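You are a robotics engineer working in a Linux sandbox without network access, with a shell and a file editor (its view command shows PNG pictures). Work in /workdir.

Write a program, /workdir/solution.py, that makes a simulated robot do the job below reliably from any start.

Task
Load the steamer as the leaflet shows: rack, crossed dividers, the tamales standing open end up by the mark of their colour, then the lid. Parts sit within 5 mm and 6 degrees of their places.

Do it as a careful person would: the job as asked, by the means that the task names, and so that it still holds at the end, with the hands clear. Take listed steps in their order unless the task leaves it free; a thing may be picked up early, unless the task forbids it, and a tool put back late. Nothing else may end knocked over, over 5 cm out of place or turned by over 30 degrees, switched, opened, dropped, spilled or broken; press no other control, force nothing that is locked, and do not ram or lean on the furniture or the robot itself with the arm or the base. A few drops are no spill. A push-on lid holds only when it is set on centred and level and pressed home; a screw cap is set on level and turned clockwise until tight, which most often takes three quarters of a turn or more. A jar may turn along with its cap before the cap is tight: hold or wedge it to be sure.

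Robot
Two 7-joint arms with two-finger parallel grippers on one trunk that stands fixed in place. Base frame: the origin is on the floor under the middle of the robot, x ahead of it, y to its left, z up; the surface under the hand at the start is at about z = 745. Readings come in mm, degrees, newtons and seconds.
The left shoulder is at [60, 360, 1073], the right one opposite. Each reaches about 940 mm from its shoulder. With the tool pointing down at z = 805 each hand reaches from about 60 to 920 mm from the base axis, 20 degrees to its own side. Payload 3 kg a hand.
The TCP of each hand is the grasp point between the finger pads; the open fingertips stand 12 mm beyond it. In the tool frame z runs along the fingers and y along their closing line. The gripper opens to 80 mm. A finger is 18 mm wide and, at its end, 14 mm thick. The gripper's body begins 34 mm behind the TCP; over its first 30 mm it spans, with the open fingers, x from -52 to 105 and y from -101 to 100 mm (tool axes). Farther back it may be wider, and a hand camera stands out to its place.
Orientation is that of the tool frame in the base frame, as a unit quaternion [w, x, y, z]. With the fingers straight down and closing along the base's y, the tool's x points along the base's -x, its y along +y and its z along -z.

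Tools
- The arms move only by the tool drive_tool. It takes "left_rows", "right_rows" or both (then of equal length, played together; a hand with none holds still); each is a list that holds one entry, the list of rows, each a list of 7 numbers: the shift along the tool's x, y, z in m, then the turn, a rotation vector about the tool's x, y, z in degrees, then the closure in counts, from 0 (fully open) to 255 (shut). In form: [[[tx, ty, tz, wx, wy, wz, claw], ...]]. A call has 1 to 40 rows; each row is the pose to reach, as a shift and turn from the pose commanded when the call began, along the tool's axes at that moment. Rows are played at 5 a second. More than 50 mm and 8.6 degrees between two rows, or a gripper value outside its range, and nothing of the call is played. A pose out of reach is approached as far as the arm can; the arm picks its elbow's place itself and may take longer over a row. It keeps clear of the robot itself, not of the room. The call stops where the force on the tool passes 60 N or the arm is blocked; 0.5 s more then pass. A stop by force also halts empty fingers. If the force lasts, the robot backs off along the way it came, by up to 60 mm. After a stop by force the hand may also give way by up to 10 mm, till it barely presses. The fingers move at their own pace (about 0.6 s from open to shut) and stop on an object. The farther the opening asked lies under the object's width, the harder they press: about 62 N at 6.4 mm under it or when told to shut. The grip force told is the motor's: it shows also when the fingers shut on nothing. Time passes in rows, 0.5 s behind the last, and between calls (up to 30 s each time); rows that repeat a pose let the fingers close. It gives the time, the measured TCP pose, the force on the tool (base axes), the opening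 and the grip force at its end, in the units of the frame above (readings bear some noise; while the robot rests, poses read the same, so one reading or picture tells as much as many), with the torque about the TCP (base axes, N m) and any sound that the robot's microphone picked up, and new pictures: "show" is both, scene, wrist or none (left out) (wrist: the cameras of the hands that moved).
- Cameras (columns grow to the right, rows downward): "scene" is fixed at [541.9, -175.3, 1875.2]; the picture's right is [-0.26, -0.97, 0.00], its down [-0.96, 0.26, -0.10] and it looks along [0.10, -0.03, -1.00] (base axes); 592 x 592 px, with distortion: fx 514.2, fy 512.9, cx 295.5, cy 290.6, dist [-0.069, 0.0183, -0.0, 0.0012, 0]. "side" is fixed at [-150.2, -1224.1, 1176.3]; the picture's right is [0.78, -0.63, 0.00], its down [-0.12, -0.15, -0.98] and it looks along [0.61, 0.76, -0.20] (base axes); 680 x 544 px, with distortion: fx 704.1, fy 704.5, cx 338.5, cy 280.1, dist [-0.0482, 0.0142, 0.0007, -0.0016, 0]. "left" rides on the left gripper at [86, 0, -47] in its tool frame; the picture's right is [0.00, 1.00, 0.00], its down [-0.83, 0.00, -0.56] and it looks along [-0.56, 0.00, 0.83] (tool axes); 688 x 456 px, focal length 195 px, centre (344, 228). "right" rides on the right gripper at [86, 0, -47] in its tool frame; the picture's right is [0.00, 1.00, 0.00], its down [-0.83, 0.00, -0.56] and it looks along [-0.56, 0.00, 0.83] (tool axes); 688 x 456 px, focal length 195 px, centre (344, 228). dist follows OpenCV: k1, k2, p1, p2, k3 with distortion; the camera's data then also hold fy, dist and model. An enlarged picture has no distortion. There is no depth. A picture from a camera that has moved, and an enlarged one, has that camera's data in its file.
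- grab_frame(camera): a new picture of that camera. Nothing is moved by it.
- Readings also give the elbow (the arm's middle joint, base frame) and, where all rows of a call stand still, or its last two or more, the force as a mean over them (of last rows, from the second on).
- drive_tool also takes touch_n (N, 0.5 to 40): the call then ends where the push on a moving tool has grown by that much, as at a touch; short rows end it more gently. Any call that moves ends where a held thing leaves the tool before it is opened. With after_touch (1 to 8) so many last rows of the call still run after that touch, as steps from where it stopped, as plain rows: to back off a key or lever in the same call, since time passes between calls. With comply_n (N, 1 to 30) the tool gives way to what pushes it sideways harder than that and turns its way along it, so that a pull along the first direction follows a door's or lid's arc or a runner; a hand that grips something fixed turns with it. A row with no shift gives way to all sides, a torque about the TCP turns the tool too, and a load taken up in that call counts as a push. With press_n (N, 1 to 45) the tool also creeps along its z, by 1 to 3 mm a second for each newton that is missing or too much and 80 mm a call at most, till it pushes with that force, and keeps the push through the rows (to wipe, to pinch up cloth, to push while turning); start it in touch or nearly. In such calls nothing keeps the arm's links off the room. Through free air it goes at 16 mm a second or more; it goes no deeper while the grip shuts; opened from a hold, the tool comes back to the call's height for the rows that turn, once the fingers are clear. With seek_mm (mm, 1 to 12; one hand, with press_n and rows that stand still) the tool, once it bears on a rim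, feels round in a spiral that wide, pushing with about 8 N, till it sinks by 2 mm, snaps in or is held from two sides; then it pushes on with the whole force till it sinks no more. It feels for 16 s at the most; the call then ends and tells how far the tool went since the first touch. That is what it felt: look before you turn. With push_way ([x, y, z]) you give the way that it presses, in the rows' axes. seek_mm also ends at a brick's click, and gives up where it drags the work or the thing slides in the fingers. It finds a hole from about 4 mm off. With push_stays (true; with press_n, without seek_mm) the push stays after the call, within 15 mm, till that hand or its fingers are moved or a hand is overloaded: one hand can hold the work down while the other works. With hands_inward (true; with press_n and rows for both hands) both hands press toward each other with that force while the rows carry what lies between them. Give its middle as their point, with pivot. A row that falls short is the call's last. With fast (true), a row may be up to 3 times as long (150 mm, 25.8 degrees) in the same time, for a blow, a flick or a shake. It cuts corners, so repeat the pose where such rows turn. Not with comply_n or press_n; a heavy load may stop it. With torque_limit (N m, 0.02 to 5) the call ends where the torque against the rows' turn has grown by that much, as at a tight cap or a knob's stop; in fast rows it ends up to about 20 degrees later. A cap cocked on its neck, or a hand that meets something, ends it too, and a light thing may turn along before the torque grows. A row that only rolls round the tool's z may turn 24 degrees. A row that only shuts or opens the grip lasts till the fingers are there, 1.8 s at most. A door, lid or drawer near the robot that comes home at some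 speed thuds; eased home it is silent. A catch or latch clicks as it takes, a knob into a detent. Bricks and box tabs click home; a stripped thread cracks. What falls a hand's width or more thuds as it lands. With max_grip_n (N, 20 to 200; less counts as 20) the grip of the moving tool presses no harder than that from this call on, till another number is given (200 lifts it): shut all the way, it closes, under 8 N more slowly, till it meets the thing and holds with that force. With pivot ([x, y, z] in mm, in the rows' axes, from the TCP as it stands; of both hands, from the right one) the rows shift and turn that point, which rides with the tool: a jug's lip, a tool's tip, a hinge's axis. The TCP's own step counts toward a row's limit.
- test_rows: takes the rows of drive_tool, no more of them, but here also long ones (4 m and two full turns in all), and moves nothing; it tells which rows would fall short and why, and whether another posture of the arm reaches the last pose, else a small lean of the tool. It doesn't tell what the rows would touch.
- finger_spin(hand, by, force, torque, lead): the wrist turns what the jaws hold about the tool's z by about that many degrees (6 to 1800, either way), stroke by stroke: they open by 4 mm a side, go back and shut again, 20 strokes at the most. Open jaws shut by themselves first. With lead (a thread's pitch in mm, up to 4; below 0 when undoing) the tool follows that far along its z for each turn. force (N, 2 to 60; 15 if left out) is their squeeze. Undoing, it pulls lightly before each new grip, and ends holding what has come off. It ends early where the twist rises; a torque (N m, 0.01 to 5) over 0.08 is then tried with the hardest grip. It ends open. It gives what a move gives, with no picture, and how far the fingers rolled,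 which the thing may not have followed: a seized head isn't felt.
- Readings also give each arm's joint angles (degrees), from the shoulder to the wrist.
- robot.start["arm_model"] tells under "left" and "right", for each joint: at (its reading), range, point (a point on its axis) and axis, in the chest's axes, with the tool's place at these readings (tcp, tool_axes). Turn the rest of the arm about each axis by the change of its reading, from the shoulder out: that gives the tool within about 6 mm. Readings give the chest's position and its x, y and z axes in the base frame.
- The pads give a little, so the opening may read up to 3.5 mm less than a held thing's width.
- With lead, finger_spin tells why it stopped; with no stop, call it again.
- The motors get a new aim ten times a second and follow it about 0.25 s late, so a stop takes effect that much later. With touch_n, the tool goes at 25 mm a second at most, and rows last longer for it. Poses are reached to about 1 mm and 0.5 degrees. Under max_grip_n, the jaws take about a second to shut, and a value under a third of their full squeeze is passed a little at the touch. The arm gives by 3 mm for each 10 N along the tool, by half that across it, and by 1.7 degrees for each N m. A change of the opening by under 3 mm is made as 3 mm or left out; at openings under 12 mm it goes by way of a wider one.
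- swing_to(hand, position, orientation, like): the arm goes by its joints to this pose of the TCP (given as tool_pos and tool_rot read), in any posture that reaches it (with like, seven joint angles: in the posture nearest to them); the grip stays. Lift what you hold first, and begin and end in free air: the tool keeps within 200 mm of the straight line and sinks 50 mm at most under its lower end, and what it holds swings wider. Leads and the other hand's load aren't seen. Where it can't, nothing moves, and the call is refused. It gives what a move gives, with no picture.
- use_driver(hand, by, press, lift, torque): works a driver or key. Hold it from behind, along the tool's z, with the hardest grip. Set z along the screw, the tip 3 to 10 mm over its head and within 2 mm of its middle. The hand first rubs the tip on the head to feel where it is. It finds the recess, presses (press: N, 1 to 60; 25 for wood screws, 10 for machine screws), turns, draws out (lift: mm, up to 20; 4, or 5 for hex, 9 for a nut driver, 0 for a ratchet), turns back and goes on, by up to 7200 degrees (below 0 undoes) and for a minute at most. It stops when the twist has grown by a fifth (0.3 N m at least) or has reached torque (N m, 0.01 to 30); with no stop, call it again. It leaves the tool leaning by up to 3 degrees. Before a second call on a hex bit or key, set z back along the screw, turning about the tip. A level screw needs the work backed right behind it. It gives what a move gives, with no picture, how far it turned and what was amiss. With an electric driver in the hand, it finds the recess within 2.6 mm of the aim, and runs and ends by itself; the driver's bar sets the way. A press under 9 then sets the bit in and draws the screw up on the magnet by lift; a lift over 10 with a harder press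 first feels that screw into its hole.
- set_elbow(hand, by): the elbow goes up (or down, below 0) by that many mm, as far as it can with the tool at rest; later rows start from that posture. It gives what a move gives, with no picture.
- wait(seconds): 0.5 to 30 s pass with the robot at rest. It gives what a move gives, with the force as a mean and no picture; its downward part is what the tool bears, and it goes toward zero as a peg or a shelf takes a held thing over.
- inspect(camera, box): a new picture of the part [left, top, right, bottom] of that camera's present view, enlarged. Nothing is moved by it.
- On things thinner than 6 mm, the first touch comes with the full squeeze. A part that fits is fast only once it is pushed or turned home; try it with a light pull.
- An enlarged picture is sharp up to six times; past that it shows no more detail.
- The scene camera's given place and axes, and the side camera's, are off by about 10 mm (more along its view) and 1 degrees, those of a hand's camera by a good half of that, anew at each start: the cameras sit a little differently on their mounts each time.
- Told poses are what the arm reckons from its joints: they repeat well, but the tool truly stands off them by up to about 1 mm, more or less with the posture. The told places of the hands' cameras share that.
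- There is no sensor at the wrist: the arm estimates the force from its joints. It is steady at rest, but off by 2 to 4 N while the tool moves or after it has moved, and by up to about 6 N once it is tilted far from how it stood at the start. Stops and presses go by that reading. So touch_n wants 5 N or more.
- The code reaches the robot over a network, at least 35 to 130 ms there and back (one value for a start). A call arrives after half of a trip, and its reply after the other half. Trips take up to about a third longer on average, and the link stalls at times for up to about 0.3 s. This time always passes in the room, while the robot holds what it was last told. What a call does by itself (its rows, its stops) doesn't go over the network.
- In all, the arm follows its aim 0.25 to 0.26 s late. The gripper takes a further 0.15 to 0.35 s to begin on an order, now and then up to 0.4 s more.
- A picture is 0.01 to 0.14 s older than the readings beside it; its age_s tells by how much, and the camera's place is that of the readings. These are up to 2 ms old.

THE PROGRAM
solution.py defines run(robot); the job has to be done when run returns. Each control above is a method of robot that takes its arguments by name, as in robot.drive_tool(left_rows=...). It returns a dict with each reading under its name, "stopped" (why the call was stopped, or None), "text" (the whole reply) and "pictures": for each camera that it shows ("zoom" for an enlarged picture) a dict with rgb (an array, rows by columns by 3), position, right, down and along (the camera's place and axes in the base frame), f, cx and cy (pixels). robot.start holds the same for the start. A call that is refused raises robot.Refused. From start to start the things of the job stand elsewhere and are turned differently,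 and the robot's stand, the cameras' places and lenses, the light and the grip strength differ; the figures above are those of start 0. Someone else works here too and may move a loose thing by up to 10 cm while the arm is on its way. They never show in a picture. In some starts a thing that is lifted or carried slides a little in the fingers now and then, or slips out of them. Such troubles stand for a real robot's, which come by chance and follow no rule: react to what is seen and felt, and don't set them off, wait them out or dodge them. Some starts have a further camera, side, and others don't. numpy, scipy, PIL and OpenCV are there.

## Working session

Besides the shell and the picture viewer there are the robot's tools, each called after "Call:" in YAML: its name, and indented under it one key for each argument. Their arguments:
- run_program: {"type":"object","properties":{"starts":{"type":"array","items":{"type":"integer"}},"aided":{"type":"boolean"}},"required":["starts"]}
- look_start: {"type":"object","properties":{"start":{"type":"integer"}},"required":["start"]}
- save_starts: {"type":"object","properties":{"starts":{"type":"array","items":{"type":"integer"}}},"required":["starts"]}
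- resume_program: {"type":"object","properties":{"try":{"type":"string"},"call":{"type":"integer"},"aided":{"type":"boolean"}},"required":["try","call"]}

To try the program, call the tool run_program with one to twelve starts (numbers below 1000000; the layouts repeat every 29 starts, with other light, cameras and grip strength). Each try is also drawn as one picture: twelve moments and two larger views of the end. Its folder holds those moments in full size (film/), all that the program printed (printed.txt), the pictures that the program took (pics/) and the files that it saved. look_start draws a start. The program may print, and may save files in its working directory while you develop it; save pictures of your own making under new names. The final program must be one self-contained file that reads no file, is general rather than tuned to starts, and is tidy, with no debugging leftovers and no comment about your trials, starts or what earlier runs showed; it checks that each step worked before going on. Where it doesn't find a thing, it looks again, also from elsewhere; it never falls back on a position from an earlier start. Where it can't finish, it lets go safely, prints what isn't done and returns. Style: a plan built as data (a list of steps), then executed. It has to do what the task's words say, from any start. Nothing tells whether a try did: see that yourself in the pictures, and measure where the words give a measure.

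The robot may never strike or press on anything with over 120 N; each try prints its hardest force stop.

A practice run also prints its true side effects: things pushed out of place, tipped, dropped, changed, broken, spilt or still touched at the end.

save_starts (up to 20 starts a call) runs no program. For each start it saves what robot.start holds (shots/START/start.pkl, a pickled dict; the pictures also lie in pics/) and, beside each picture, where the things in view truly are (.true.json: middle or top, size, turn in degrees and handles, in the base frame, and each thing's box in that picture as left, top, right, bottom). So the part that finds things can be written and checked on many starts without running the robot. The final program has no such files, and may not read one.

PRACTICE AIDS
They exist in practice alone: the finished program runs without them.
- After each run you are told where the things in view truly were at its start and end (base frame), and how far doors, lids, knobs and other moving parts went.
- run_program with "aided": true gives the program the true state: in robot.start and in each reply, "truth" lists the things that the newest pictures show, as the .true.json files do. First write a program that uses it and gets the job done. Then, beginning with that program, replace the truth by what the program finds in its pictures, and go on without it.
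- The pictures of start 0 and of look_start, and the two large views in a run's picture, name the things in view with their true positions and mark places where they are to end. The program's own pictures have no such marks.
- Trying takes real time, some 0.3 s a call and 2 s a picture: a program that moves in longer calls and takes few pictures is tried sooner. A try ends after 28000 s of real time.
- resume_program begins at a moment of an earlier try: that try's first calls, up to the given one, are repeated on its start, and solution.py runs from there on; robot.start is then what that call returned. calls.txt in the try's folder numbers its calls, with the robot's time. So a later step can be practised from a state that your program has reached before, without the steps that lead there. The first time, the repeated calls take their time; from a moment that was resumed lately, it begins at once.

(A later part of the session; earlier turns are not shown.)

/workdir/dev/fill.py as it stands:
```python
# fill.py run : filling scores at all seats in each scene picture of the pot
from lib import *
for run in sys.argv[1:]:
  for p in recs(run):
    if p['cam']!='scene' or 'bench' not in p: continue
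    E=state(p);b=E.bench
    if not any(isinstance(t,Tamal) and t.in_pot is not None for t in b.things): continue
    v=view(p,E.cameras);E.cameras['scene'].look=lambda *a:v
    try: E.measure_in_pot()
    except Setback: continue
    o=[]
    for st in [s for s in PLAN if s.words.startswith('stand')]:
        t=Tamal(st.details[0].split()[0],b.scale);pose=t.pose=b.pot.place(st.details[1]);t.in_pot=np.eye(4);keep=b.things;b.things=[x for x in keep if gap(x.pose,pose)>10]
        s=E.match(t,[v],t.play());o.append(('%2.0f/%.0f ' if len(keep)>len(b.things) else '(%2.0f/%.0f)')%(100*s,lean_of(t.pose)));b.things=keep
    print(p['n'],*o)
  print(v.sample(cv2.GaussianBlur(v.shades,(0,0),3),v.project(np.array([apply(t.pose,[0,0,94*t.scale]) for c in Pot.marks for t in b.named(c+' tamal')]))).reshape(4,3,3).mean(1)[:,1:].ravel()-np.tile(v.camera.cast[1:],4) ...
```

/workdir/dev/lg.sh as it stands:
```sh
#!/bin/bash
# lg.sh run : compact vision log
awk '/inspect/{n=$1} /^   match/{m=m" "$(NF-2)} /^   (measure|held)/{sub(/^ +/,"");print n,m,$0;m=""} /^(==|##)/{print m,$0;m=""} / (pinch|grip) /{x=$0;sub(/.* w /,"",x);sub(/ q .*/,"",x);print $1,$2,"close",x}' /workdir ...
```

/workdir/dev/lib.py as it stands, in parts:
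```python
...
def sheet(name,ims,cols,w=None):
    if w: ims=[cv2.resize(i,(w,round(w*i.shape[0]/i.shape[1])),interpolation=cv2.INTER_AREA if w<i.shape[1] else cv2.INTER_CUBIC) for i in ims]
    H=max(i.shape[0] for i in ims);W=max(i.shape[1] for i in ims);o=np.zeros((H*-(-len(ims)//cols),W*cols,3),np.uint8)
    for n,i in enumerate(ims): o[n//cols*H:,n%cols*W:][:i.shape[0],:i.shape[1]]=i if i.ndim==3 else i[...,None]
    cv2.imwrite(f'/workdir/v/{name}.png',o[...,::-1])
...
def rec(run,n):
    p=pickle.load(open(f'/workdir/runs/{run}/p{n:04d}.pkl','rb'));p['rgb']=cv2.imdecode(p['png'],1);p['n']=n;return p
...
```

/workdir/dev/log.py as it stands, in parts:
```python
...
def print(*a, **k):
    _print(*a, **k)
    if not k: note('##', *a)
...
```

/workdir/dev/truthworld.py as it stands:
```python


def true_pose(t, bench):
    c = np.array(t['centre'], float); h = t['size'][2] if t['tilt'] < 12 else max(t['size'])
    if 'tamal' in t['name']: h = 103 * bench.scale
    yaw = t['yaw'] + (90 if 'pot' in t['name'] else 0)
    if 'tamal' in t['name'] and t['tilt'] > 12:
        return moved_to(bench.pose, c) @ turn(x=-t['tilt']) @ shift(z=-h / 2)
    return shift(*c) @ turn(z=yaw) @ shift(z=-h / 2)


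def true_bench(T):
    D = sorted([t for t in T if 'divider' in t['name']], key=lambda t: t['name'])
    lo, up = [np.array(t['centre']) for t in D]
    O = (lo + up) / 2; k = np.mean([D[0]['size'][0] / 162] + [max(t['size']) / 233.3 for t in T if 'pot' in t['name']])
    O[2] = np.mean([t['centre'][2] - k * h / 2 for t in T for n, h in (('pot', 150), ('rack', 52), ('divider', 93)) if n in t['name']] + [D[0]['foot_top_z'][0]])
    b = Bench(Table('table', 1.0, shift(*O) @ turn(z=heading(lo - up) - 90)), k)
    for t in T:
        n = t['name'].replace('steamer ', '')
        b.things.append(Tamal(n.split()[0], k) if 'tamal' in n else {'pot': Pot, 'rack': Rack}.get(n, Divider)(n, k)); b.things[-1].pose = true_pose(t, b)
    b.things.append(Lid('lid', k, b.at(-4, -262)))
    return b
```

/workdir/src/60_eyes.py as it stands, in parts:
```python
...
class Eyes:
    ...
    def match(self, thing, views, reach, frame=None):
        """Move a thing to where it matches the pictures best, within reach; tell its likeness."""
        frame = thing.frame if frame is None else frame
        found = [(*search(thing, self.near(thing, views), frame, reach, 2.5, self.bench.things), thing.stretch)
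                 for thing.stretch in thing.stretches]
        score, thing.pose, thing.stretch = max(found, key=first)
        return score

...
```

Call:
run_program:
  starts: [34,7,39,58]
  aided: true

```text
start 34: the program ran to its end; ended at 259 s after 139 calls; force stops 0; side effects: none; picture: runs/053_start34/film.png
truly, at the start (base frame, mm): steamer pot middle [796.0, -179.0, 837.0], turned -96.0 degrees; steamer rack middle [897.0, 72.0, 788.0], turned -96.0 degrees; lower divider middle [880.0, -51.0, 809.0], turned -6.0 degrees; upper divider middle [854.0, -318.0, 809.0], turned -6.0 degrees; green tamal middle [638.0, -526.0, 814.0], turned -162.0 degrees; green tamal middle [653.0, -346.0, 814.0], turned -96.0 degrees; green tamal middle [761.0, 73.0, 814.0], turned -96.0 degrees; red tamal middle [712.0, -420.0, 814.0], turned -96.0 degrees; red tamal middle [754.0, 5.0, 814.0], turned -96.0 degrees; red tamal middle [702.0, 147.0, 814.0], turned -96.0 degrees; pink tamal middle [719.0, -352.0, 814.0], turned -96.0 degrees; pink tamal middle [829.0, 217.0, 804.0], turned 116.0 degrees; pink tamal middle [695.0, 79.0, 814.0], turned -96.0 degrees; yellow tamal middle [706.0, -488.0, 814.0], turned -96.0 degrees; yellow tamal middle [647.0, -414.0, 814.0], turned -96.0 degrees; yellow tamal middle [688.0, 12.0, 814.0], turned -96.0 degrees
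truly, at the end (base frame, mm): steamer pot middle [638.0, -186.0, 838.0], turned -85.0 degrees; steamer rack middle [644.0, -188.0, 793.0], turned -80.0 degrees; lower divider middle [874.0, -109.0, 763.0], turned -6.0 degrees; upper divider middle [853.0, -318.0, 809.0], turned -6.0 degrees; green tamal middle [638.0, -526.0, 814.0], turned -162.0 degrees; green tamal middle [653.0, -346.0, 814.0], turned -96.0 degrees; green tamal middle [761.0, 73.0, 814.0], turned -96.0 degrees; red tamal middle [712.0, -420.0, 814.0], turned -96.0 degrees; red tamal middle [754.0, 5.0, 814.0], turned -96.0 degrees; red tamal middle [702.0, 147.0, 814.0], turned -96.0 degrees; pink tamal middle [719.0, -352.0, 814.0], turned -96.0 degrees; pink tamal middle [829.0, 217.0, 804.0], turned 116.0 degrees; pink tamal middle [695.0, 79.0, 814.0], turned -96.0 degrees; yellow tamal middle [706.0, -488.0, 814.0], turned -96.0 degrees; yellow tamal middle [646.0, -414.0, 814.0], turned -96.0 degrees; yellow tamal middle [688.0, 12.0, 814.0], turned -96.0 degrees
put in the lower divider: the pot is not where it should be
put in the lower divider: the pot does not show
put in the lower divider: the pot does not show
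put in the lower divider: the pot does not show
Not done: put in the lower divider; cross it with the upper divider; stand green tamal 1; stand green tamal 2; stand green tamal 3; stand red tamal 1; stand red tamal 2; stand red tamal 3; stand pink tamal 1; stand pink tamal 2; stand pink tamal 3; stand yellow tamal 1; stand yellow tamal 2; stand yellow tamal 3; put on the lid; clear the hands
  ! 134 right leave_off [-1.3 -0.9  1.1] ['stopped in row 13 (right hand): the force on the t']

start 7: the program ran to its end; ended at 1228 s after 881 calls; force stops 0; side effects: ts tamal green1 broken; picture: runs/053_start7/film.png
truly, at the start (base frame, mm): steamer pot middle [773.0, -39.0, 828.0], turned -90.0 degrees; steamer rack middle [852.0, 235.0, 776.0], turned -90.0 degrees; lower divider middle [847.0, 104.0, 798.0], turned 0.0 degrees; upper divider middle [849.0, -182.0, 798.0], turned 0.0 degrees; green tamal middle [672.0, -401.0, 803.0], turned 136.0 degrees; green tamal middle [642.0, -229.0, 803.0], turned -90.0 degrees; green tamal middle [709.0, 222.0, 803.0], turned -90.0 degrees; red tamal middle [712.0, -301.0, 803.0], turned -90.0 degrees; red tamal middle [710.0, 150.0, 803.0], turned -90.0 degrees; red tamal middle [639.0, 293.0, 803.0], turned -90.0 degrees; pink tamal middle [712.0, -229.0, 803.0], turned -90.0 degrees; pink tamal middle [707.0, 334.0, 803.0], turned -178.0 degrees; pink tamal middle [639.0, 221.0, 803.0], turned -90.0 degrees; yellow tamal middle [766.0, -425.0, 803.0], turned -106.0 degrees; yellow tamal middle [642.0, -301.0, 803.0], turned -90.0 degrees; yellow tamal middle [640.0, 150.0, 803.0], turned -90.0 degrees
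truly, at the end (base frame, mm): steamer pot middle [706.0, -38.0, 828.0], turned -89.0 degrees; steamer rack middle [706.0, -37.0, 780.0], turned -159.0 degrees; lower divider middle [706.0, -39.0, 830.0], turned -89.0 degrees; upper divider middle [707.0, -38.0, 830.0], turned -179.0 degrees; green tamal middle [727.0, -103.0, 835.0], turned 118.0 degrees; green tamal middle [768.0, -58.0, 835.0], turned -168.0 degrees; green tamal middle [734.0, -65.0, 835.0], turned -90.0 degrees; red tamal middle [768.0, -16.0, 835.0], turned -25.0 degrees; red tamal middle [727.0, 26.0, 835.0], turned -65.0 degrees; red tamal middle [733.0, -10.0, 835.0], turned 157.0 degrees; pink tamal middle [682.0, 27.0, 835.0], turned -115.0 degrees; pink tamal middle [681.0, -7.0, 835.0], turned 146.0 degrees; pink tamal middle [641.0, -19.0, 835.0], turned -125.0 degrees; yellow tamal middle [681.0, -67.0, 835.0], turned 84.0 degrees; yellow tamal middle [686.0, -102.0, 835.0], turned -35.0 degrees; yellow tamal middle [641.0, -60.0, 835.0], turned -128.0 degrees
stand green tamal 1: the green tamal has slipped out
The steamer is loaded.

start 39: the program ran to its end; ended at 1287 s after 756 calls; force stops 0; side effects: none; picture: runs/053_start39/film.png
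truly, at the start (base frame, mm): steamer pot middle [765.0, -79.0, 841.0], turned -93.0 degrees; steamer rack middle [856.0, 188.0, 790.0], turned -93.0 degrees; lower divider middle [845.0, 59.0, 812.0], turned -3.0 degrees; upper divider middle [832.0, -220.0, 812.0], turned -3.0 degrees; green tamal middle [643.0, -448.0, 816.0], turned 117.0 degrees; green tamal middle [625.0, -260.0, 816.0], turned -93.0 degrees; green tamal middle [715.0, 182.0, 816.0], turned -93.0 degrees; red tamal middle [691.0, -334.0, 816.0], turned -93.0 degrees; red tamal middle [712.0, 111.0, 816.0], turned -93.0 degrees; red tamal middle [649.0, 256.0, 816.0], turned -93.0 degrees; pink tamal middle [694.0, -263.0, 816.0], turned -93.0 degrees; pink tamal middle [764.0, 342.0, 805.0], turned 5.0 degrees; pink tamal middle [646.0, 185.0, 816.0], turned -93.0 degrees; yellow tamal middle [718.0, -484.0, 807.0], turned -141.0 degrees; yellow tamal middle [622.0, -331.0, 816.0], turned -93.0 degrees; yellow tamal middle [643.0, 114.0, 816.0], turned -93.0 degrees
truly, at the end (base frame, mm): steamer pot middle [697.0, -89.0, 841.0], turned -92.0 degrees; steamer rack middle [697.0, -90.0, 794.0], turned 140.0 degrees; lower divider middle [698.0, -89.0, 843.0], turned -92.0 degrees; upper divider middle [697.0, -89.0, 843.0], turned -2.0 degrees; green tamal middle [716.0, -153.0, 848.0], turned 146.0 degrees; green tamal middle [759.0, -113.0, 848.0], turned -133.0 degrees; green tamal middle [724.0, -116.0, 848.0], turned -95.0 degrees; red tamal middle [722.0, -26.0, 848.0], turned -25.0 degrees; red tamal middle [762.0, -70.0, 848.0], turned -116.0 degrees; red tamal middle [725.0, -62.0, 848.0], turned -123.0 degrees; pink tamal middle [633.0, -63.0, 848.0], turned 17.0 degrees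; pink tamal middle [783.0, 109.0, 816.0], turned -177.0 degrees; pink tamal middle [680.0, -42.0, 848.0], turned 89.0 degrees; yellow tamal middle [718.0, -484.0, 807.0], turned -141.0 degrees; yellow tamal middle [622.0, -331.0, 816.0], turned -93.0 degrees; yellow tamal middle [643.0, 114.0, 816.0], turned -93.0 degrees
  ! 58 left take [0.6 1.2 0.9] ['stopped in row 6 (left hand): the held thing left ']
put in the rack: the rack has slipped out
stand pink tamal 1: the pink tamal has slipped out
  ! 663 left lower bring set_down [0.2 0.2 1.5] ['stopped in row 11 (left hand): the force on the to']
stand pink tamal 2: the pink tamal does not go down
  ! 691 left lower bring set_down [-0.1 -0.2 -0.8] ['stopped in row 9 (left hand): the force on the too']
stand pink tamal 2: the pink tamal does not go down
  ! 717 left lower bring set_down [ 0.7  1.1 -1.1] ['stopped in row 10 (left hand): the force on the to']
stand pink tamal 2: the pink tamal does not go down
  ! 744 left lower bring set_down [-0.6  0.5 -0.1] ['stopped in row 10 (left hand): the force on the to']
stand pink tamal 2: the pink tamal does not go down
Not done: stand pink tamal 2; stand pink tamal 3; stand yellow tamal 1; stand yellow tamal 2; stand yellow tamal 3; put on the lid; clear the hands

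start 58: the program ran to its end; ended at 1033 s after 715 calls; force stops 0; side effects: none; picture: runs/053_start58/film.png
truly, at the start (base frame, mm): steamer pot middle [795.0, -249.0, 829.0], turned -93.0 degrees; steamer rack middle [844.0, -35.0, 781.0], turned 1.0 degrees; lower divider middle [838.0, -134.0, 801.0], turned -3.0 degrees; upper divider middle [826.0, -399.0, 801.0], turned -3.0 degrees; green tamal middle [656.0, -655.0, 797.0], turned 2.0 degrees; green tamal middle [585.0, -436.0, 797.0], turned 61.0 degrees; green tamal middle [714.0, -18.0, 806.0], turned -93.0 degrees; red tamal middle [692.0, -507.0, 806.0], turned -93.0 degrees; red tamal middle [711.0, -85.0, 806.0], turned -93.0 degrees; red tamal middle [652.0, 52.0, 806.0], turned -93.0 degrees; pink tamal middle [695.0, -440.0, 806.0], turned -93.0 degrees; pink tamal middle [717.0, 49.0, 806.0], turned -93.0 degrees; pink tamal middle [649.0, -15.0, 806.0], turned -93.0 degrees; yellow tamal middle [689.0, -574.0, 806.0], turned -93.0 degrees; yellow tamal middle [626.0, -504.0, 806.0], turned -93.0 degrees; yellow tamal middle [645.0, -82.0, 806.0], turned -93.0 degrees
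truly, at the end (base frame, mm): steamer pot middle [697.0, -260.0, 829.0], turned -91.0 degrees; steamer rack middle [696.0, -260.0, 785.0], turned -11.0 degrees; lower divider middle [697.0, -261.0, 831.0], turned 89.0 degrees; upper divider middle [697.0, -261.0, 831.0], turned -1.0 degrees; green tamal middle [715.0, -320.0, 836.0], turned 21.0 degrees; green tamal middle [757.0, -283.0, 836.0], turned -32.0 degrees; green tamal middle [724.0, -286.0, 836.0], turned -77.0 degrees; red tamal middle [716.0, -198.0, 836.0], turned -26.0 degrees; red tamal middle [758.0, -241.0, 836.0], turned 66.0 degrees; red tamal middle [721.0, -231.0, 836.0], turned 46.0 degrees; pink tamal middle [673.0, -236.0, 836.0], turned 6.0 degrees; pink tamal middle [681.0, -198.0, 836.0], turned 16.0 degrees; pink tamal middle [637.0, -238.0, 836.0], turned 66.0 degrees; yellow tamal middle [674.0, -319.0, 836.0], turned -34.0 degrees; yellow tamal middle [635.0, -279.0, 836.0], turned -85.0 degrees; yellow tamal middle [670.0, -286.0, 836.0], turned 56.0 degrees
The steamer is loaded.
```

```bash
cd /workdir; dev/lg.sh 053_start34 | awk '/approach rack/{f=1} f' | grep -v -E ' m (green|red|pink|yellow|lid|upper)' | cut -c1-150 | tail -22; echo; awk '/approach green/{n++} n>=1&&n<=2' runs/053_start7/log.txt | grep -E 'pinch|wedge|take|##|rise' | grep -v inspect | sed -E 's/ q \[[^]]*\]//; s/ close_on take//' | cut -c1-130 | head -64
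```

```text
 == approach rack left 33
50 0.62 m rack [-1.2 0.4 -0.1] 0.1/0
52 0.60 m rack [-1.2 0.4 -0.] 0.1/0
54 0.60 m rack [-1.2 0.4 -0.] 0.1/0
56 115.1 close 14.0 46.9
61 0.53 0.57 held [-12.4 0.1 26.4] rack [-0.6 0.4 -0.1] 0.4/1 inpot [-1.4 -0.4 200.9] pot [-1.1 0.1 0.6] 0.5/0 yaw 0.0
65 0.56 0.48 held [-12.3 -0.1 26.3] rack [-1.3 -0.7 0.] 0.5/2 inpot [-1. -0.1 188.] pot [-1.1 -0.2 0.7] 0.5/0 yaw 0.1
78 0.59 m rack [0.2 0.2 -0.8] 0.1/0 inpot [-2.3 -0.6 29.2]
 == approach lower right 25
85 0.62 m lower [0.1 1.8 0.3] 0.6/2 yaw 0.4
87 0.60 m lower [-0.1 1.7 0.3] 0.6/2 yaw 0.4
89 0.61 m lower [-0.3 1.6 0.3] 0.6/2 yaw 0.5
91 161.8 close 1.7 47.2
 0.44 0.02 ## put in the lower: the pot is not where it should be
 0.03 0.24 ## put in the lower: the pot does not show
 0.03 0.24 ## put in the lower: the pot does not show
 0.03 0.23 ## put in the lower: the pot does not show
 ## Not done: put in the lower; cross it with the upper divider; stand green 1; stand green tamal 2; stand green tamal 3; stand red tamal 1; stand red
 ## ! 134 right leave_off [-1.3 -0.9 1.1] ['stopped in row 13 (right hand): the force on the t']

156 261.2 r approach take [722.7 -37.8 952.8] F [-0.5  1.5  1.2] w 41.6 0.1
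157 268.3 r travel approach take [ 640.3 -229.1  944.4] F [0.2 1.5 0.9] w 41.6 0.0
158 269.5 r travel approach take [ 640.6 -228.9  920.7] F [-0.2  2.3  3.5] w 41.6 0.1
160 272.0 r approach take [ 640.1 -229.3  883.3] F [-0.3  1.3  2.6] w 41.6 0.0
162 273.8 r approach take [ 640.4 -229.   861.4] F [0.5 1.2 2.3] w 41.6 0.1
164 275.0 r settle approach take [ 640.3 -229.   861.4] F [0.5 1.2 2.1] w 41.6 0.1
165 276.0 r [ 640.2 -229.1  865.5] F [ 0.3  1.  -0.5] w 41.6 0.0
166 277.0 r pinch [ 640.  -229.   865.6] F [0.3 0.5 0.2] w 29.6 0.0
167 278.3 r pinch [ 640.  -229.   865.6] F [0.3 0.6 0.2] w 26.6 0.0
168 279.5 r pinch [ 640.  -229.1  865.6] F [0.3 0.5 0.2] w 33.6 0.0
169 280.5 r pinch [ 640.  -229.1  865.6] F [0.3 0.6 0.3] w 28.6 0.1
170 281.8 r pinch [ 640.  -229.1  865.6] F [0.3 0.6 0.2] w 25.7 0.4
171 283.0 r pinch [ 640.  -229.1  865.6] F [0.3 0.6 0.2] w 31.7 0.1
172 284.1 r pinch [ 640.  -229.1  865.6] F [0.3 0.6 0.2] w 27.7 0.2
173 285.4 r pinch [ 640.  -229.1  865.5] F [0.3 0.6 0.1] w 25.2 0.9
174 286.4 r pinch [ 640.  -229.2  865.5] F [0.4 0.4 0.3] w 31.2 0.0
175 287.6 r pinch [ 640.  -229.2  865.5] F [0.3 0.6 0.2] w 27.2 0.0
176 288.8 r pinch [ 639.9 -229.   865.4] F [0.3 0.7 0. ] w 21.3 11.7 stopped in row 1 (right hand): the held thing left the tool; 
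177 290.6 r take [ 639.8 -229.2  900.3] F [ 0.4 -1.3  1. ] w 22.5 0.0
## stand green tamal 1: the green tamal has slipped out
179 293.2 r rise travel park [ 639.8 -229.4  945.1] F [0.  1.4 1.7] w 31.5 0.0
200 333.9 r approach take [ 349.4 -377.6 1087.9] F [-0.5  0.8  0.9] w 42.0 0.0
201 336.9 r travel approach take [ 641.3 -232.4  944.2] F [-1.2  0.7  2.5] w 42.0 0.1
202 338.1 r travel approach take [ 641.1 -232.3  921.2] F [0.  2.  3.3] w 42.0 0.0
204 340.6 r approach take [ 641.8 -229.4  882.7] F [-0.7  1.9  3.9] w 42.0 0.1
206 342.4 r approach take [ 641.9 -228.7  860.9] F [-0.7  1.2  4.5] w 42.0 0.1
208 343.6 r settle approach take [ 641.9 -228.7  861. ] F [-0.6  0.7  4.1] w 42.0 0.0
209 344.6 r [ 642.  -228.7  865. ] F [-0.4  0.6  2.4] w 42.0 0.0
210 345.8 r pinch [ 642.  -228.7  864.9] F [-0.4  0.6  2.5] w 30.0 0.0
211 347.1 r pinch [ 642.  -228.7  864.9] F [-0.4  0.5  2.4] w 27.0 0.1
212 348.4 r pinch [ 642.  -228.7  864.9] F [-0.4  0.6  2.5] w 34.0 0.1
213 349.8 r pinch [ 642.  -228.7  865. ] F [-0.5  0.6  2.5] w 29.0 0.0
214 351.1 r pinch [ 642.  -228.7  864.9] F [-0.5  0.6  2.5] w 26.0 0.0
215 352.3 r pinch [ 642.  -228.7  865. ] F [-0.5  0.6  2.5] w 32.0 0.1
216 353.6 r pinch [ 642.  -228.7  865. ] F [-0.5  0.6  2.5] w 28.0 0.0
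217 354.9 r pinch [ 642.  -228.7  864.9] F [-0.6  0.6  2.6] w 25.1 0.5
218 356.0 r pinch [ 642.  -228.7  865. ] F [-0.5  0.6  2.6] w 32.1 0.1
219 357.2 r pinch [ 642.  -228.6  864.9] F [-0.5  0.6  2.5] w 27.1 0.2
220 358.5 r pinch [ 642.  -228.7  864.9] F [-0.6  0.7  2.6] w 24.4 1.0
221 359.8 r pinch [ 642.  -228.6  865. ] F [-0.5  0.6  2.6] w 31.4 0.1
222 361.0 r pinch [ 642.  -228.7  865. ] F [-0.4  0.6  2.6] w 26.4 0.2
223 362.3 r pinch [ 642.  -228.7  865. ] F [-0.5  0.6  2.6] w 24.0 0.7
224 363.6 r pinch [ 642.  -228.7  865. ] F [-0.5  0.6  2.6] w 30.0 0.2
225 364.8 r pinch [ 642.  -228.7  865. ] F [-0.5  0.6  2.6] w 26.0 0.1
226 366.0 r pinch [ 642.  -228.7  864.9] F [-0.4  0.5  2.4] w 23.8 1.5 stopped in row 1 (right hand): the held thing left the tool
227 366.8 r wedge [ 642.1 -228.7  864.6] F [-0.6  0.7  4.3] w 23.8 2.0
228 367.6 r wedge [ 642.3 -228.9  863.9] F [-0.7  0.5  5.2] w 23.9 1.9
229 368.4 r wedge [ 642.3 -228.8  862.6] F [-1.1  0.7  6.2] w 24.1 3.0
230 369.2 r wedge [ 642.1 -228.8  861.8] F [-0.7  0.9  6.8] w 24.3 2.9
231 370.1 r wedge [ 642.3 -228.6  861. ] F [-0.9  0.9  7. ] w 24.4 3.4
232 370.9 r wedge [ 642.3 -228.6  859.7] F [-0.4  0.6  7.6] w 24.6 3.1
233 371.7 r wedge [ 642.3 -228.7  858.9] F [-0.8  0.6  8.3] w 24.7 3.9
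234 372.5 r wedge [ 642.4 -228.8  857.8] F [-0.8  0.4  8.9] w 24.8 3.5
235 373.4 r wedge [ 642.  -228.7  857. ] F [0.9 0.8 9.4] w 25.1 4.1
236 374.3 r wedge [ 642.7 -228.3  855.9] F [-0.4  0.  10.3] w 25.3 5.7
237 376.2 r take [ 642.1 -228.6  888. ] F [-1.   0.3  0.4] w 25.3 5.1
238 378.5 r rise travel bring [ 641.2 -228.7 1038.8] F [ 0.6  1.2 -0.1] w 25.4 4.8
252 398.9 r rise travel park [767.8 -57.8 944.8] F [-0.6  1.8  2.8] w 31.3 0.0
```

View /workdir/runs/053_start34/film.png

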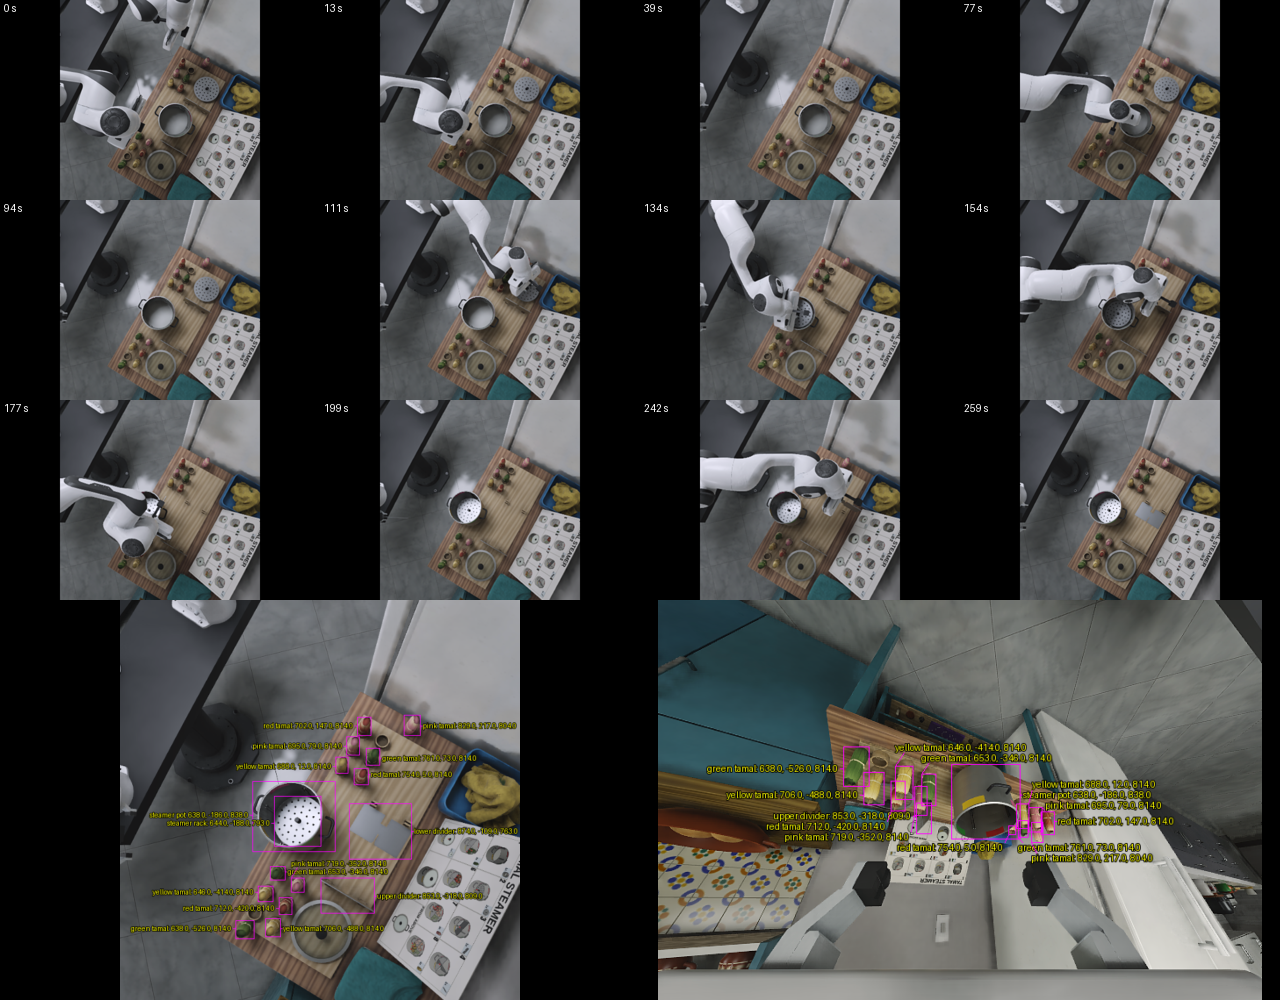

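```bash
cd /workdir; dev/lg.sh 053_start39 | awk '/approach pink/{f=1} f' | grep -v -E ' m (pot|yellow|lid|upper)' | awk '/close/{printf "%s/%s ", $4,$5;next} 1' | sed -E 's/ pot \[.*//' | cut -c1-200 | head -34; awk '/approach pink/{n++} n==1' runs/053_start39/log.txt | grep -E 'wedge|take|##|bring' | grep -v -E 'inspect|approach|pinch' | sed -E 's/ q \[[^]]*\]//; s/ close_on take//' | cut -c1-130 | head -64; for s in 7 34 39 58; do grep -E ' grip ' runs/053_start$s/log.txt | sed -E 's/.* w //; s/ q .*//' | tr '\n' ';'; echo; done
```

```text
 == approach pink left 5
453 0.39 m pink [-0.5 0.4 1.4] 0.1/0
455 0.41 m pink [-0.7 0.4 1.5] 0.1/0
457 0.41 m pink [-0.8 0.4 1.6] 0.1/0
28.9/0.2 25.9/0.7 32.9/0.1 27.9/0.1 25.2/1.2  ## stand pink 1: the pink tamal has slipped out
496 0.40 0.40 m pink [0.2 0.7 1.6] 0.1/0
496 0.16 0.18 0.41 0.41 0.42 m pink [4.2 6.7 -5.7] 54.1/35
496 0.41 0.41 m pink [-0.4 -0.7 2.] 36.2/35
 == approach pink right 5
500 0.39 m pink [-0.2 0.6 1.7] 0.1/0
502 0.40 m pink [-0. 0.6 1.7] 0.1/0
504 0.40 m pink [-0.1 0.5 1.8] 0.2/0
29.0/0.1 26.1/0.1 32.1/0.0 28.1/0.0 25.4/1.5 525 0.41 0.56 held [5.4 0.2 52.6] pink [1. -1.1 2.] 0.1/1 inpot [-64.2 21.5 235.3]
528 0.39 0.54 held [5.5 0.2 52.6] pink [0.8 -0.9 1.6] 0.2/1 inpot [-63.5 21.7 220.3]
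536 0.63 0.42 m pink [2.7 -1. -0.1] 1.3/0 inpot [-62.5 22.6 85.6]
 == approach pink left 52
544 0.38 m pink [0.2 -1.7 2.3] 34.4/35
546 0.39 m pink [0.9 -2.3 3.1] 35.0/35
548 0.40 m pink [1. -2.4 4.] 34.7/35
36.5/0.0 33.5/0.9 40.6/0.0 35.6/0.1 32.9/1.1 39.9/0.0 34.9/0.1 32.3/1.7 39.3/0.1 34.3/0.1 31.9/2.7 38.0/0.1 33.9/0.1 31.7/3.3 573 0.37 held [4.3 0.3 3.4] pink [-0.9 -0.2 3.4] 91.6/90
579 0.33 held [3.4 0.3 3.8] pink [0.5 0.5 3.2] 90.6/89
587 0.41 m pink [-0.1 0.4 3.] 90.3/90
 == approach pink left 42
593 0.44 m pink [-0.4 -0.1 2.8] 89.9/90
595 0.44 m pink [-0.6 -0.5 3.6] 87.7/90
597 0.44 m pink [-0. -0.9 2.5] 86.1/90
36.9/0.2 33.8/0.2 40.8/0.0 35.8/0.1 33.3/1.1 39.3/0.1 35.3/0.0 33.1/3.2 612 0.38 held [4.8 0.3 8.7] pink [0.4 2.4 1.5] 0.3/4
615 0.37 held [5.1 0.5 9.7] pink [0.9 1.8 1.6] 0.6/3
625 0.41 m pink [0.1 1.2 1.4] 0.6/0
 == approach pink left 5
631 0.36 m pink [0.5 0.6 1.5] 0.6/0
633 0.37 m pink [0.3 0.2 1.5] 0.6/0
635 0.37 m pink [0.5 0.4 1.6] 0.6/0
29.0/0.1 26.1/0.4 32.1/0.0 28.1/0.2 25.4/1.2 654 0.37 0.50 held [4.7 0.9 54.3] pink [0.3 0.6 1.5] 0.6/1 inpot [-21.5 64.4 235.8]
459 713.2 l [644.9 185.4 877.4] F [0.8 0.3 0.6] w 40.9 0.1
465 720.3 l wedge [645.  185.2 877.1] F [0.8 0.3 2.1] w 25.3 1.2
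466 721.1 l wedge [644.9 185.2 875.9] F [0.5 0.9 3.6] w 25.5 2.2
467 722.0 l wedge [645.1 185.2 874.8] F [0.9 1.2 4.1] w 25.6 1.7
468 722.8 l wedge [645.  185.2 873.8] F [0.7 1.  4.2] w 25.7 3.5
469 723.6 l wedge [645.  185.2 873. ] F [1.1 0.6 4.6] w 25.9 3.1
470 724.5 l wedge [645.  185.2 872.2] F [1.  0.6 6.1] w 26.0 4.2
471 726.4 l take [644.5 185.5 905. ] F [ 0.9  0.3 -1. ] w 25.9 4.1
472 728.7 l rise travel bring [ 644.6  185.5 1052.6] F [ 0.9  0.1 -0.1] w 25.9 3.4
473 736.5 l travel bring set_down [ 633.7  -64.7 1052. ] F [0.6 1.3 0.5] w 24.9 0.1
## stand pink tamal 1: the pink tamal has slipped out
4.0 20.5;15.1 21.5;2.3 20.9;2.3 21.2;33.0 21.1;
2.9 47.0;14.0 46.9;1.7 47.2;
3.9 38.1;14.8 37.9;14.8 37.8;2.1 37.5;2.1 38.6;
3.1 38.2;13.9 38.0;1.9 38.3;2.0 37.7;30.6 38.3;
```

```bash
cd /workdir; cat > dev/carry.py <<'EOF'
import re,sys
for run in sys.argv[1:]:
    print(run);cur=None
    for l in open(f'/workdir/runs/{run}/log.txt'):
        m=re.match(r'(\d+) ([\d.]+) ([lr]) ([a-z_ ]*)\[.* w ([\d.]+) ([\d.]+) q',l)
        if not m: continue
        st=m[4].split()
        if 'wedge' in st: cur=[m[1],m[3],m[5]+'/'+m[6]];fs=[]
        elif cur:
            if 'release' in st: print(*cur,'| %.1f'%(sum(fs)/max(len(fs),1)));cur=None
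            elif 'settle' in st: fs.append(float(m[6]))
            else: cur.append(st[0][:2]+m[5]+'/'+m[6])
EOF
python3 dev/carry.py 053_start7 053_start39 053_start58 049_start30
```

```text
053_start7
236 r 25.3/5.7 ta25.3/5.1 ri25.4/4.8 tr25.3/5.0 tr25.3/5.1 lo25.3/4.8 | 4.9
290 r 26.4/4.5 ta26.4/4.2 ri26.4/4.2 tr26.4/4.5 tr26.4/4.4 lo26.4/4.1 | 4.1
346 l 26.5/4.4 ta26.5/4.6 ri26.5/4.6 tr26.5/4.5 tr26.5/4.9 lo26.5/4.8 | 4.6
399 l 26.4/4.2 ta26.3/4.2 ri26.3/4.0 tr26.3/3.7 tr26.3/4.0 lo26.3/4.0 | 4.2
454 r 26.6/5.3 ta26.6/4.8 ri26.6/4.5 tr26.6/4.2 tr26.6/4.5 lo26.6/3.9 | 4.6
511 l 26.6/4.5 ta26.6/4.4 ri26.6/4.6 tr26.6/4.4 tr26.6/4.4 lo26.6/5.0 | 4.5
565 l 26.5/4.7 ta26.6/4.8 ri26.6/3.8 tr26.6/4.2 tr26.6/5.2 lo26.6/4.2 | 4.5
619 r 26.6/4.7 ta26.5/4.5 ri26.5/4.8 tr26.5/4.3 tr26.5/4.3 lo26.5/5.1 | 4.4
673 l 26.2/4.5 ta26.2/3.7 ri26.2/4.1 tr26.2/4.0 li26.2/3.8 tr26.2/4.2 lo26.2/3.9 | 3.8
723 r 26.5/4.2 ta26.5/4.5 ri26.5/4.4 tr26.5/4.4 tr26.5/5.1 lo26.5/4.6 | 4.5
765 l 27.0/4.2 ta27.0/3.1 ri27.0/3.5 tr27.0/3.6 tr27.0/3.8 lo27.0/3.9 | 3.7
817 r 26.7/4.2 ta26.7/4.4 ri26.7/4.4 tr26.7/4.2 tr26.7/4.5 lo26.7/3.7 | 4.4
053_start39
205 r 25.5/4.4 ta25.5/4.1 ri25.4/3.7 tr25.4/3.2 tr25.4/3.6 lo25.4/3.3 | 3.3
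246 r 25.9/4.7 ta25.9/4.2 ri25.9/4.5 tr25.9/4.6 tr25.9/4.1 lo25.9/4.8 | 4.2
293 r 25.6/5.1 ta25.7/5.7 ri25.7/5.7 tr25.7/5.3 tr25.7/5.6 lo25.7/5.5 | 5.7
339 r 26.1/5.1 ta26.2/4.2 ri26.2/4.7 tr26.2/4.6 tr26.2/4.8 lo26.2/4.9 | 4.5
388 r 25.3/5.1 ta25.3/5.2 ri25.3/5.5 tr25.3/5.5 tr25.3/5.6 lo25.3/5.0 | 5.3
430 l 26.1/4.2 ta26.2/4.2 ri26.1/3.4 tr26.1/3.7 tr26.1/3.7 lo26.1/4.4 | 4.0
470 l 26.0/4.2 ta25.9/4.1 ri25.9/3.4 tr24.9/0.1 | 0.0
518 r 26.2/4.2 ta26.2/4.6 ri26.2/4.5 tr26.2/4.5 li26.2/4.4 tr26.2/4.0 lo26.2/4.3 | 3.9
648 l 26.1/4.4 ta26.2/4.2 ri26.2/4.0 tr26.2/4.7 tr26.2/3.6 lo26.8/6.7 lo26.8/6.7 ri26.8/6.9 tr26.7/6.4 li26.7/6.4 tr80.0/0.1 tr80.0/0.0 tr80.0/0.0 tr80.0/0.1 pa80.0/0.1 tr26.3/5.1 tr26.3/5.1 lo26.4/5.4 lo26.4/5.1 ri26.4/4.7 tr26.3/4.4 li26.3/4.7 tr80.0/0.1 tr80.0/0.0 li80.0/0.1 tr80.0/0.0 tr80.0/0.1 pa80.0/0.0 tr26.1/4.4 li26.1/4.2 tr26.1/3.7 lo26.4/4.9 lo26.4/5.0 ri26.4/4.9 tr26.4/5.1 li26.4/5.0 tr80.0/0.0 tr80.0/0.0 tr80.0/0.1 tr80.0/0.1 pa80.0/0.0 tr26.3/4.5 li26.3/4.8 tr26.3/5.0 lo26.5/5.4 lo26.5/4.9 ri26.5/5.5 tr26.4/5.7 li26.4/5.6 tr26.4/5.2 tr26.4/5.4 le26.4/5.4 | 4.5
053_start58
201 r 24.4/4.7 ta24.4/5.0 ri24.4/3.9 tr24.4/3.4 lo24.4/4.4 | 4.6
253 r 24.4/4.2 ta24.4/4.2 ri24.4/3.8 tr24.4/4.6 lo24.4/4.1 | 4.0
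295 r 24.3/4.7 ta24.0/3.4 ri24.0/3.6 tr24.0/3.7 lo24.0/3.6 | 3.4
335 r 25.1/4.6 ta24.8/3.6 ri24.8/3.4 tr24.8/2.9 lo24.8/4.0 | 3.1
375 r 24.2/4.2 ta23.8/2.4 ri23.8/2.8 tr23.8/1.8 lo23.8/1.9 | 2.4
413 r 24.2/4.6 ta23.6/3.4 ri23.6/3.6 tr23.6/3.6 tr23.6/3.6 lo23.6/3.4 | 3.3
454 r 24.0/4.2 ta23.8/2.4 ri23.8/2.4 tr23.8/2.4 lo23.8/2.6 | 2.5
493 r 25.0/4.3 ta24.6/2.2 ri24.6/1.9 tr24.6/2.5 li24.6/2.2 lo24.6/2.3 | 2.3
532 r 24.1/4.6 ta23.8/3.1 ri23.8/3.2 tr23.8/2.6 lo23.8/3.5 | 3.0
579 r 24.3/4.8 ta24.1/3.5 ri24.1/3.6 tr24.1/3.8 lo24.1/3.7 | 3.5
618 r 24.0/4.2 ta23.8/2.8 ri23.8/2.7 tr23.8/2.2 lo23.8/2.3 | 2.8
662 r 24.3/5.0 ta24.0/4.2 ri24.0/3.8 tr24.0/4.1 lo24.0/3.8 | 3.9
049_start30
164 r 25.0/4.2 ta25.0/3.9 ri25.0/4.4 tr25.0/4.5 lo25.0/4.2 | 4.0
207 r 25.3/5.0 ta25.3/5.1 ri25.3/4.7 tr25.3/5.5 lo25.3/4.5 | 5.1
248 r 25.3/4.2 ta25.5/5.1 ri25.5/4.7 tr25.5/4.4 lo25.5/4.5 | 4.4
302 r 24.7/4.3 ta24.7/4.5 ri24.7/5.4 tr24.7/4.8 lo24.7/4.7 | 5.0
343 r 25.0/4.4 ta25.0/5.4 ri25.0/5.2 tr25.0/4.7 lo25.0/4.8 | 5.1
385 r 24.3/4.4 ta24.3/4.5 ri24.3/4.3 tr24.3/4.6 lo24.3/4.3 | 4.3
428 r 24.8/5.4 ta24.8/4.8 ri24.8/5.2 tr24.8/5.3 lo24.8/4.7 | 5.0
472 r 24.1/4.3 ta24.1/4.7 ri24.1/4.7 tr24.1/4.9 lo24.1/5.1 | 4.8
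633 r 25.2/4.5 ta25.2/4.4 ri25.2/4.4 tr25.2/4.0 lo25.2/4.5 | 4.7
674 r 24.5/4.7 ta24.5/4.4 ri24.5/4.1 tr24.5/4.7 lo24.5/4.7 | 4.8
714 r 24.7/4.6 ta24.7/3.7 ri24.7/4.0 tr24.7/4.5 tr24.7/4.5 lo24.7/4.1 | 4.3
763 r 23.8/4.3 ta23.8/3.0 ri23.8/3.0 tr23.8/3.4 lo23.8/3.0 | 3.4
```

```bash
cd /workdir/dev; python3 - <<'EOF'
from lib import *
ims=[]
for n in (496,536):
    p=rec('053_start39',n);ims.append(p['rgb']);print([t for t in p['truth'] if 'pink' in t['name']])
sheet('c5',ims,2)
EOF
export OMP_NUM_THREADS=1; timeout 500 python3 fill.py 053_start58 053_start7 | cut -c1-120
```

```text
[{'name': 'pink tamal', 'centre': [694.0, -263.0, 816.0], 'size': [34.0, 34.0, 108.0], 'yaw': -93.0, 'tilt': 0, 'foot_top_z': [762.0, 871.0]}, {'name': 'pink tamal', 'centre': [764.0, 342.0, 805.0], 'size': [34.0, 34.0, 108.0], 'yaw': 5.0, 'tilt': 35, 'foot_top_z': [749.0, 861.0]}, {'name': 'pink tamal', 'centre': [680.0, -42.0, 848.0], 'size': [34.0, 34.0, 108.0], 'yaw': 89.0, 'tilt': 0, 'foot_top_z': [794.0, 902.0]}]
[{'name': 'pink tamal', 'centre': [633.0, -63.0, 848.0], 'size': [34.0, 34.0, 108.0], 'yaw': 17.0, 'tilt': 0, 'foot_top_z': [794.0, 902.0]}, {'name': 'pink tamal', 'centre': [764.0, 342.0, 805.0], 'size': [34.0, 34.0, 108.0], 'yaw': 5.0, 'tilt': 35, 'foot_top_z': [749.0, 861.0]}, {'name': 'pink tamal', 'centre': [680.0, -42.0, 848.0], 'size': [34.0, 34.0, 108.0], 'yaw': 89.0, 'tilt': 0, 'foot_top_z': [794.0, 902.0]}]
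219 43/1  (14/27) (28/11) ( 6/23) ( 8/16) ( 6/7) ( 5/17) ( 7/15) ( 6/27) ( 5/15) ( 4/17) ( 5/9)
271 43/1  42/2  (27/12) ( 6/23) ( 8/16) ( 6/6) ( 5/17) ( 7/15) ( 5/27) ( 4/16) ( 4/16) ( 5/9)
313 43/1  42/3  41/3  ( 6/23) ( 8/16) ( 7/7) ( 5/17) ( 7/12) ( 6/27) ( 4/15) ( 4/16) ( 5/9)
354 43/2  42/3  41/3  35/5  ( 9/16) ( 7/7) ( 5/17) ( 7/12) ( 5/27) ( 5/16) ( 4/16) ( 6/9)
392 43/1  42/2  40/1  35/5  28/3  (24/12) ( 5/17) ( 7/15) ( 6/27) ( 5/16) ( 4/23) ( 5/9)
430 44/1  41/3  40/1  36/5  28/3  32/4  ( 5/17) (18/24) ( 6/27) ( 5/16) ( 4/17) ( 5/9)
474 43/1  42/2  40/1  36/5  28/3  32/4  46/0  (17/24) ( 6/27) ( 5/15) ( 4/17) ( 5/8)
510 43/1  42/3  40/3  36/5  28/3  32/4  45/1  46/3  ( 6/27) ( 5/15) ( 5/23) ( 6/9)
555 44/1  42/3  40/3  36/5  28/3  32/4  46/0  45/3  43/2  ( 5/16) ( 3/17) ( 5/9)
595 43/1  41/3  41/3  36/5  28/3  32/4  46/0  45/3  42/2  48/2  (32/18) (31/10)
637 44/1  41/3  40/2  35/5  27/3  32/4  45/0  46/3  43/2  47/2  49/1  (21/13)
681 43/2  41/2  40/3  35/5  29/3  33/4  46/0  46/3  43/2  48/1  48/1  42/3 
[-0.38  0.79  1.46  0.84  0.8   0.19  0.35  1.24]
256 43/2  ( 9/17) (11/31) ( 2/17) ( 9/9) (10/24) (12/16) ( 7/15) (10/16) ( 8/16) (11/17) (11/24)
314 44/2  42/0  (11/31) ( 2/17) ( 9/12) (10/24) (13/16) ( 7/23) (10/16) ( 8/16) (10/18) (11/24)
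367 43/2  43/0  44/1  ( 2/17) (10/9) (12/23) (12/16) ( 6/15) ( 9/16) ( 7/16) (10/17) (11/24)
422 43/1  43/0  45/1  29/1  (10/11) (12/23) (11/18) ( 8/15) ( 9/16) ( 7/16) ( 8/18) (11/24)
475 43/1  43/0  44/1  30/1  28/1  (11/24) (13/16) ( 7/15) (10/16) ( 7/16) ( 8/18) (11/24)
533 43/1  43/0  44/1  29/1  28/1  23/1  (13/16) ( 7/15) ( 9/16) ( 7/9) ( 9/17) (10/24)
586 42/1  43/0  44/1  29/1  28/1  23/1  47/2  ( 8/15) ( 4/16) ( 7/17) ( 8/18) ( 9/23)
641 43/1  43/0  44/1  29/1  28/1  23/1  47/2  52/1  ( 4/16) ( 7/9) ( 9/17) (10/23)
692 42/1  43/0  44/1  30/1  28/1  23/1  47/2  52/1  52/3  ( 7/17) ( 8/18) ( 9/23)
739 43/1  42/0  44/1  29/1  28/1  23/1  47/2  52/1  52/3  48/1  (11/27) (12/12)
785 42/1  43/0  44/1  29/1  28/1  23/1  47/2  52/1  52/3  48/1  45/1  (10/11)
838 43/1  43/0  44/1  29/1  28/1  23/1  47/2  52/1  52/3  48/1  46/1  44/4 
[-0.43  0.62  1.2   1.29  0.72  0.38  0.2   1.24]
```

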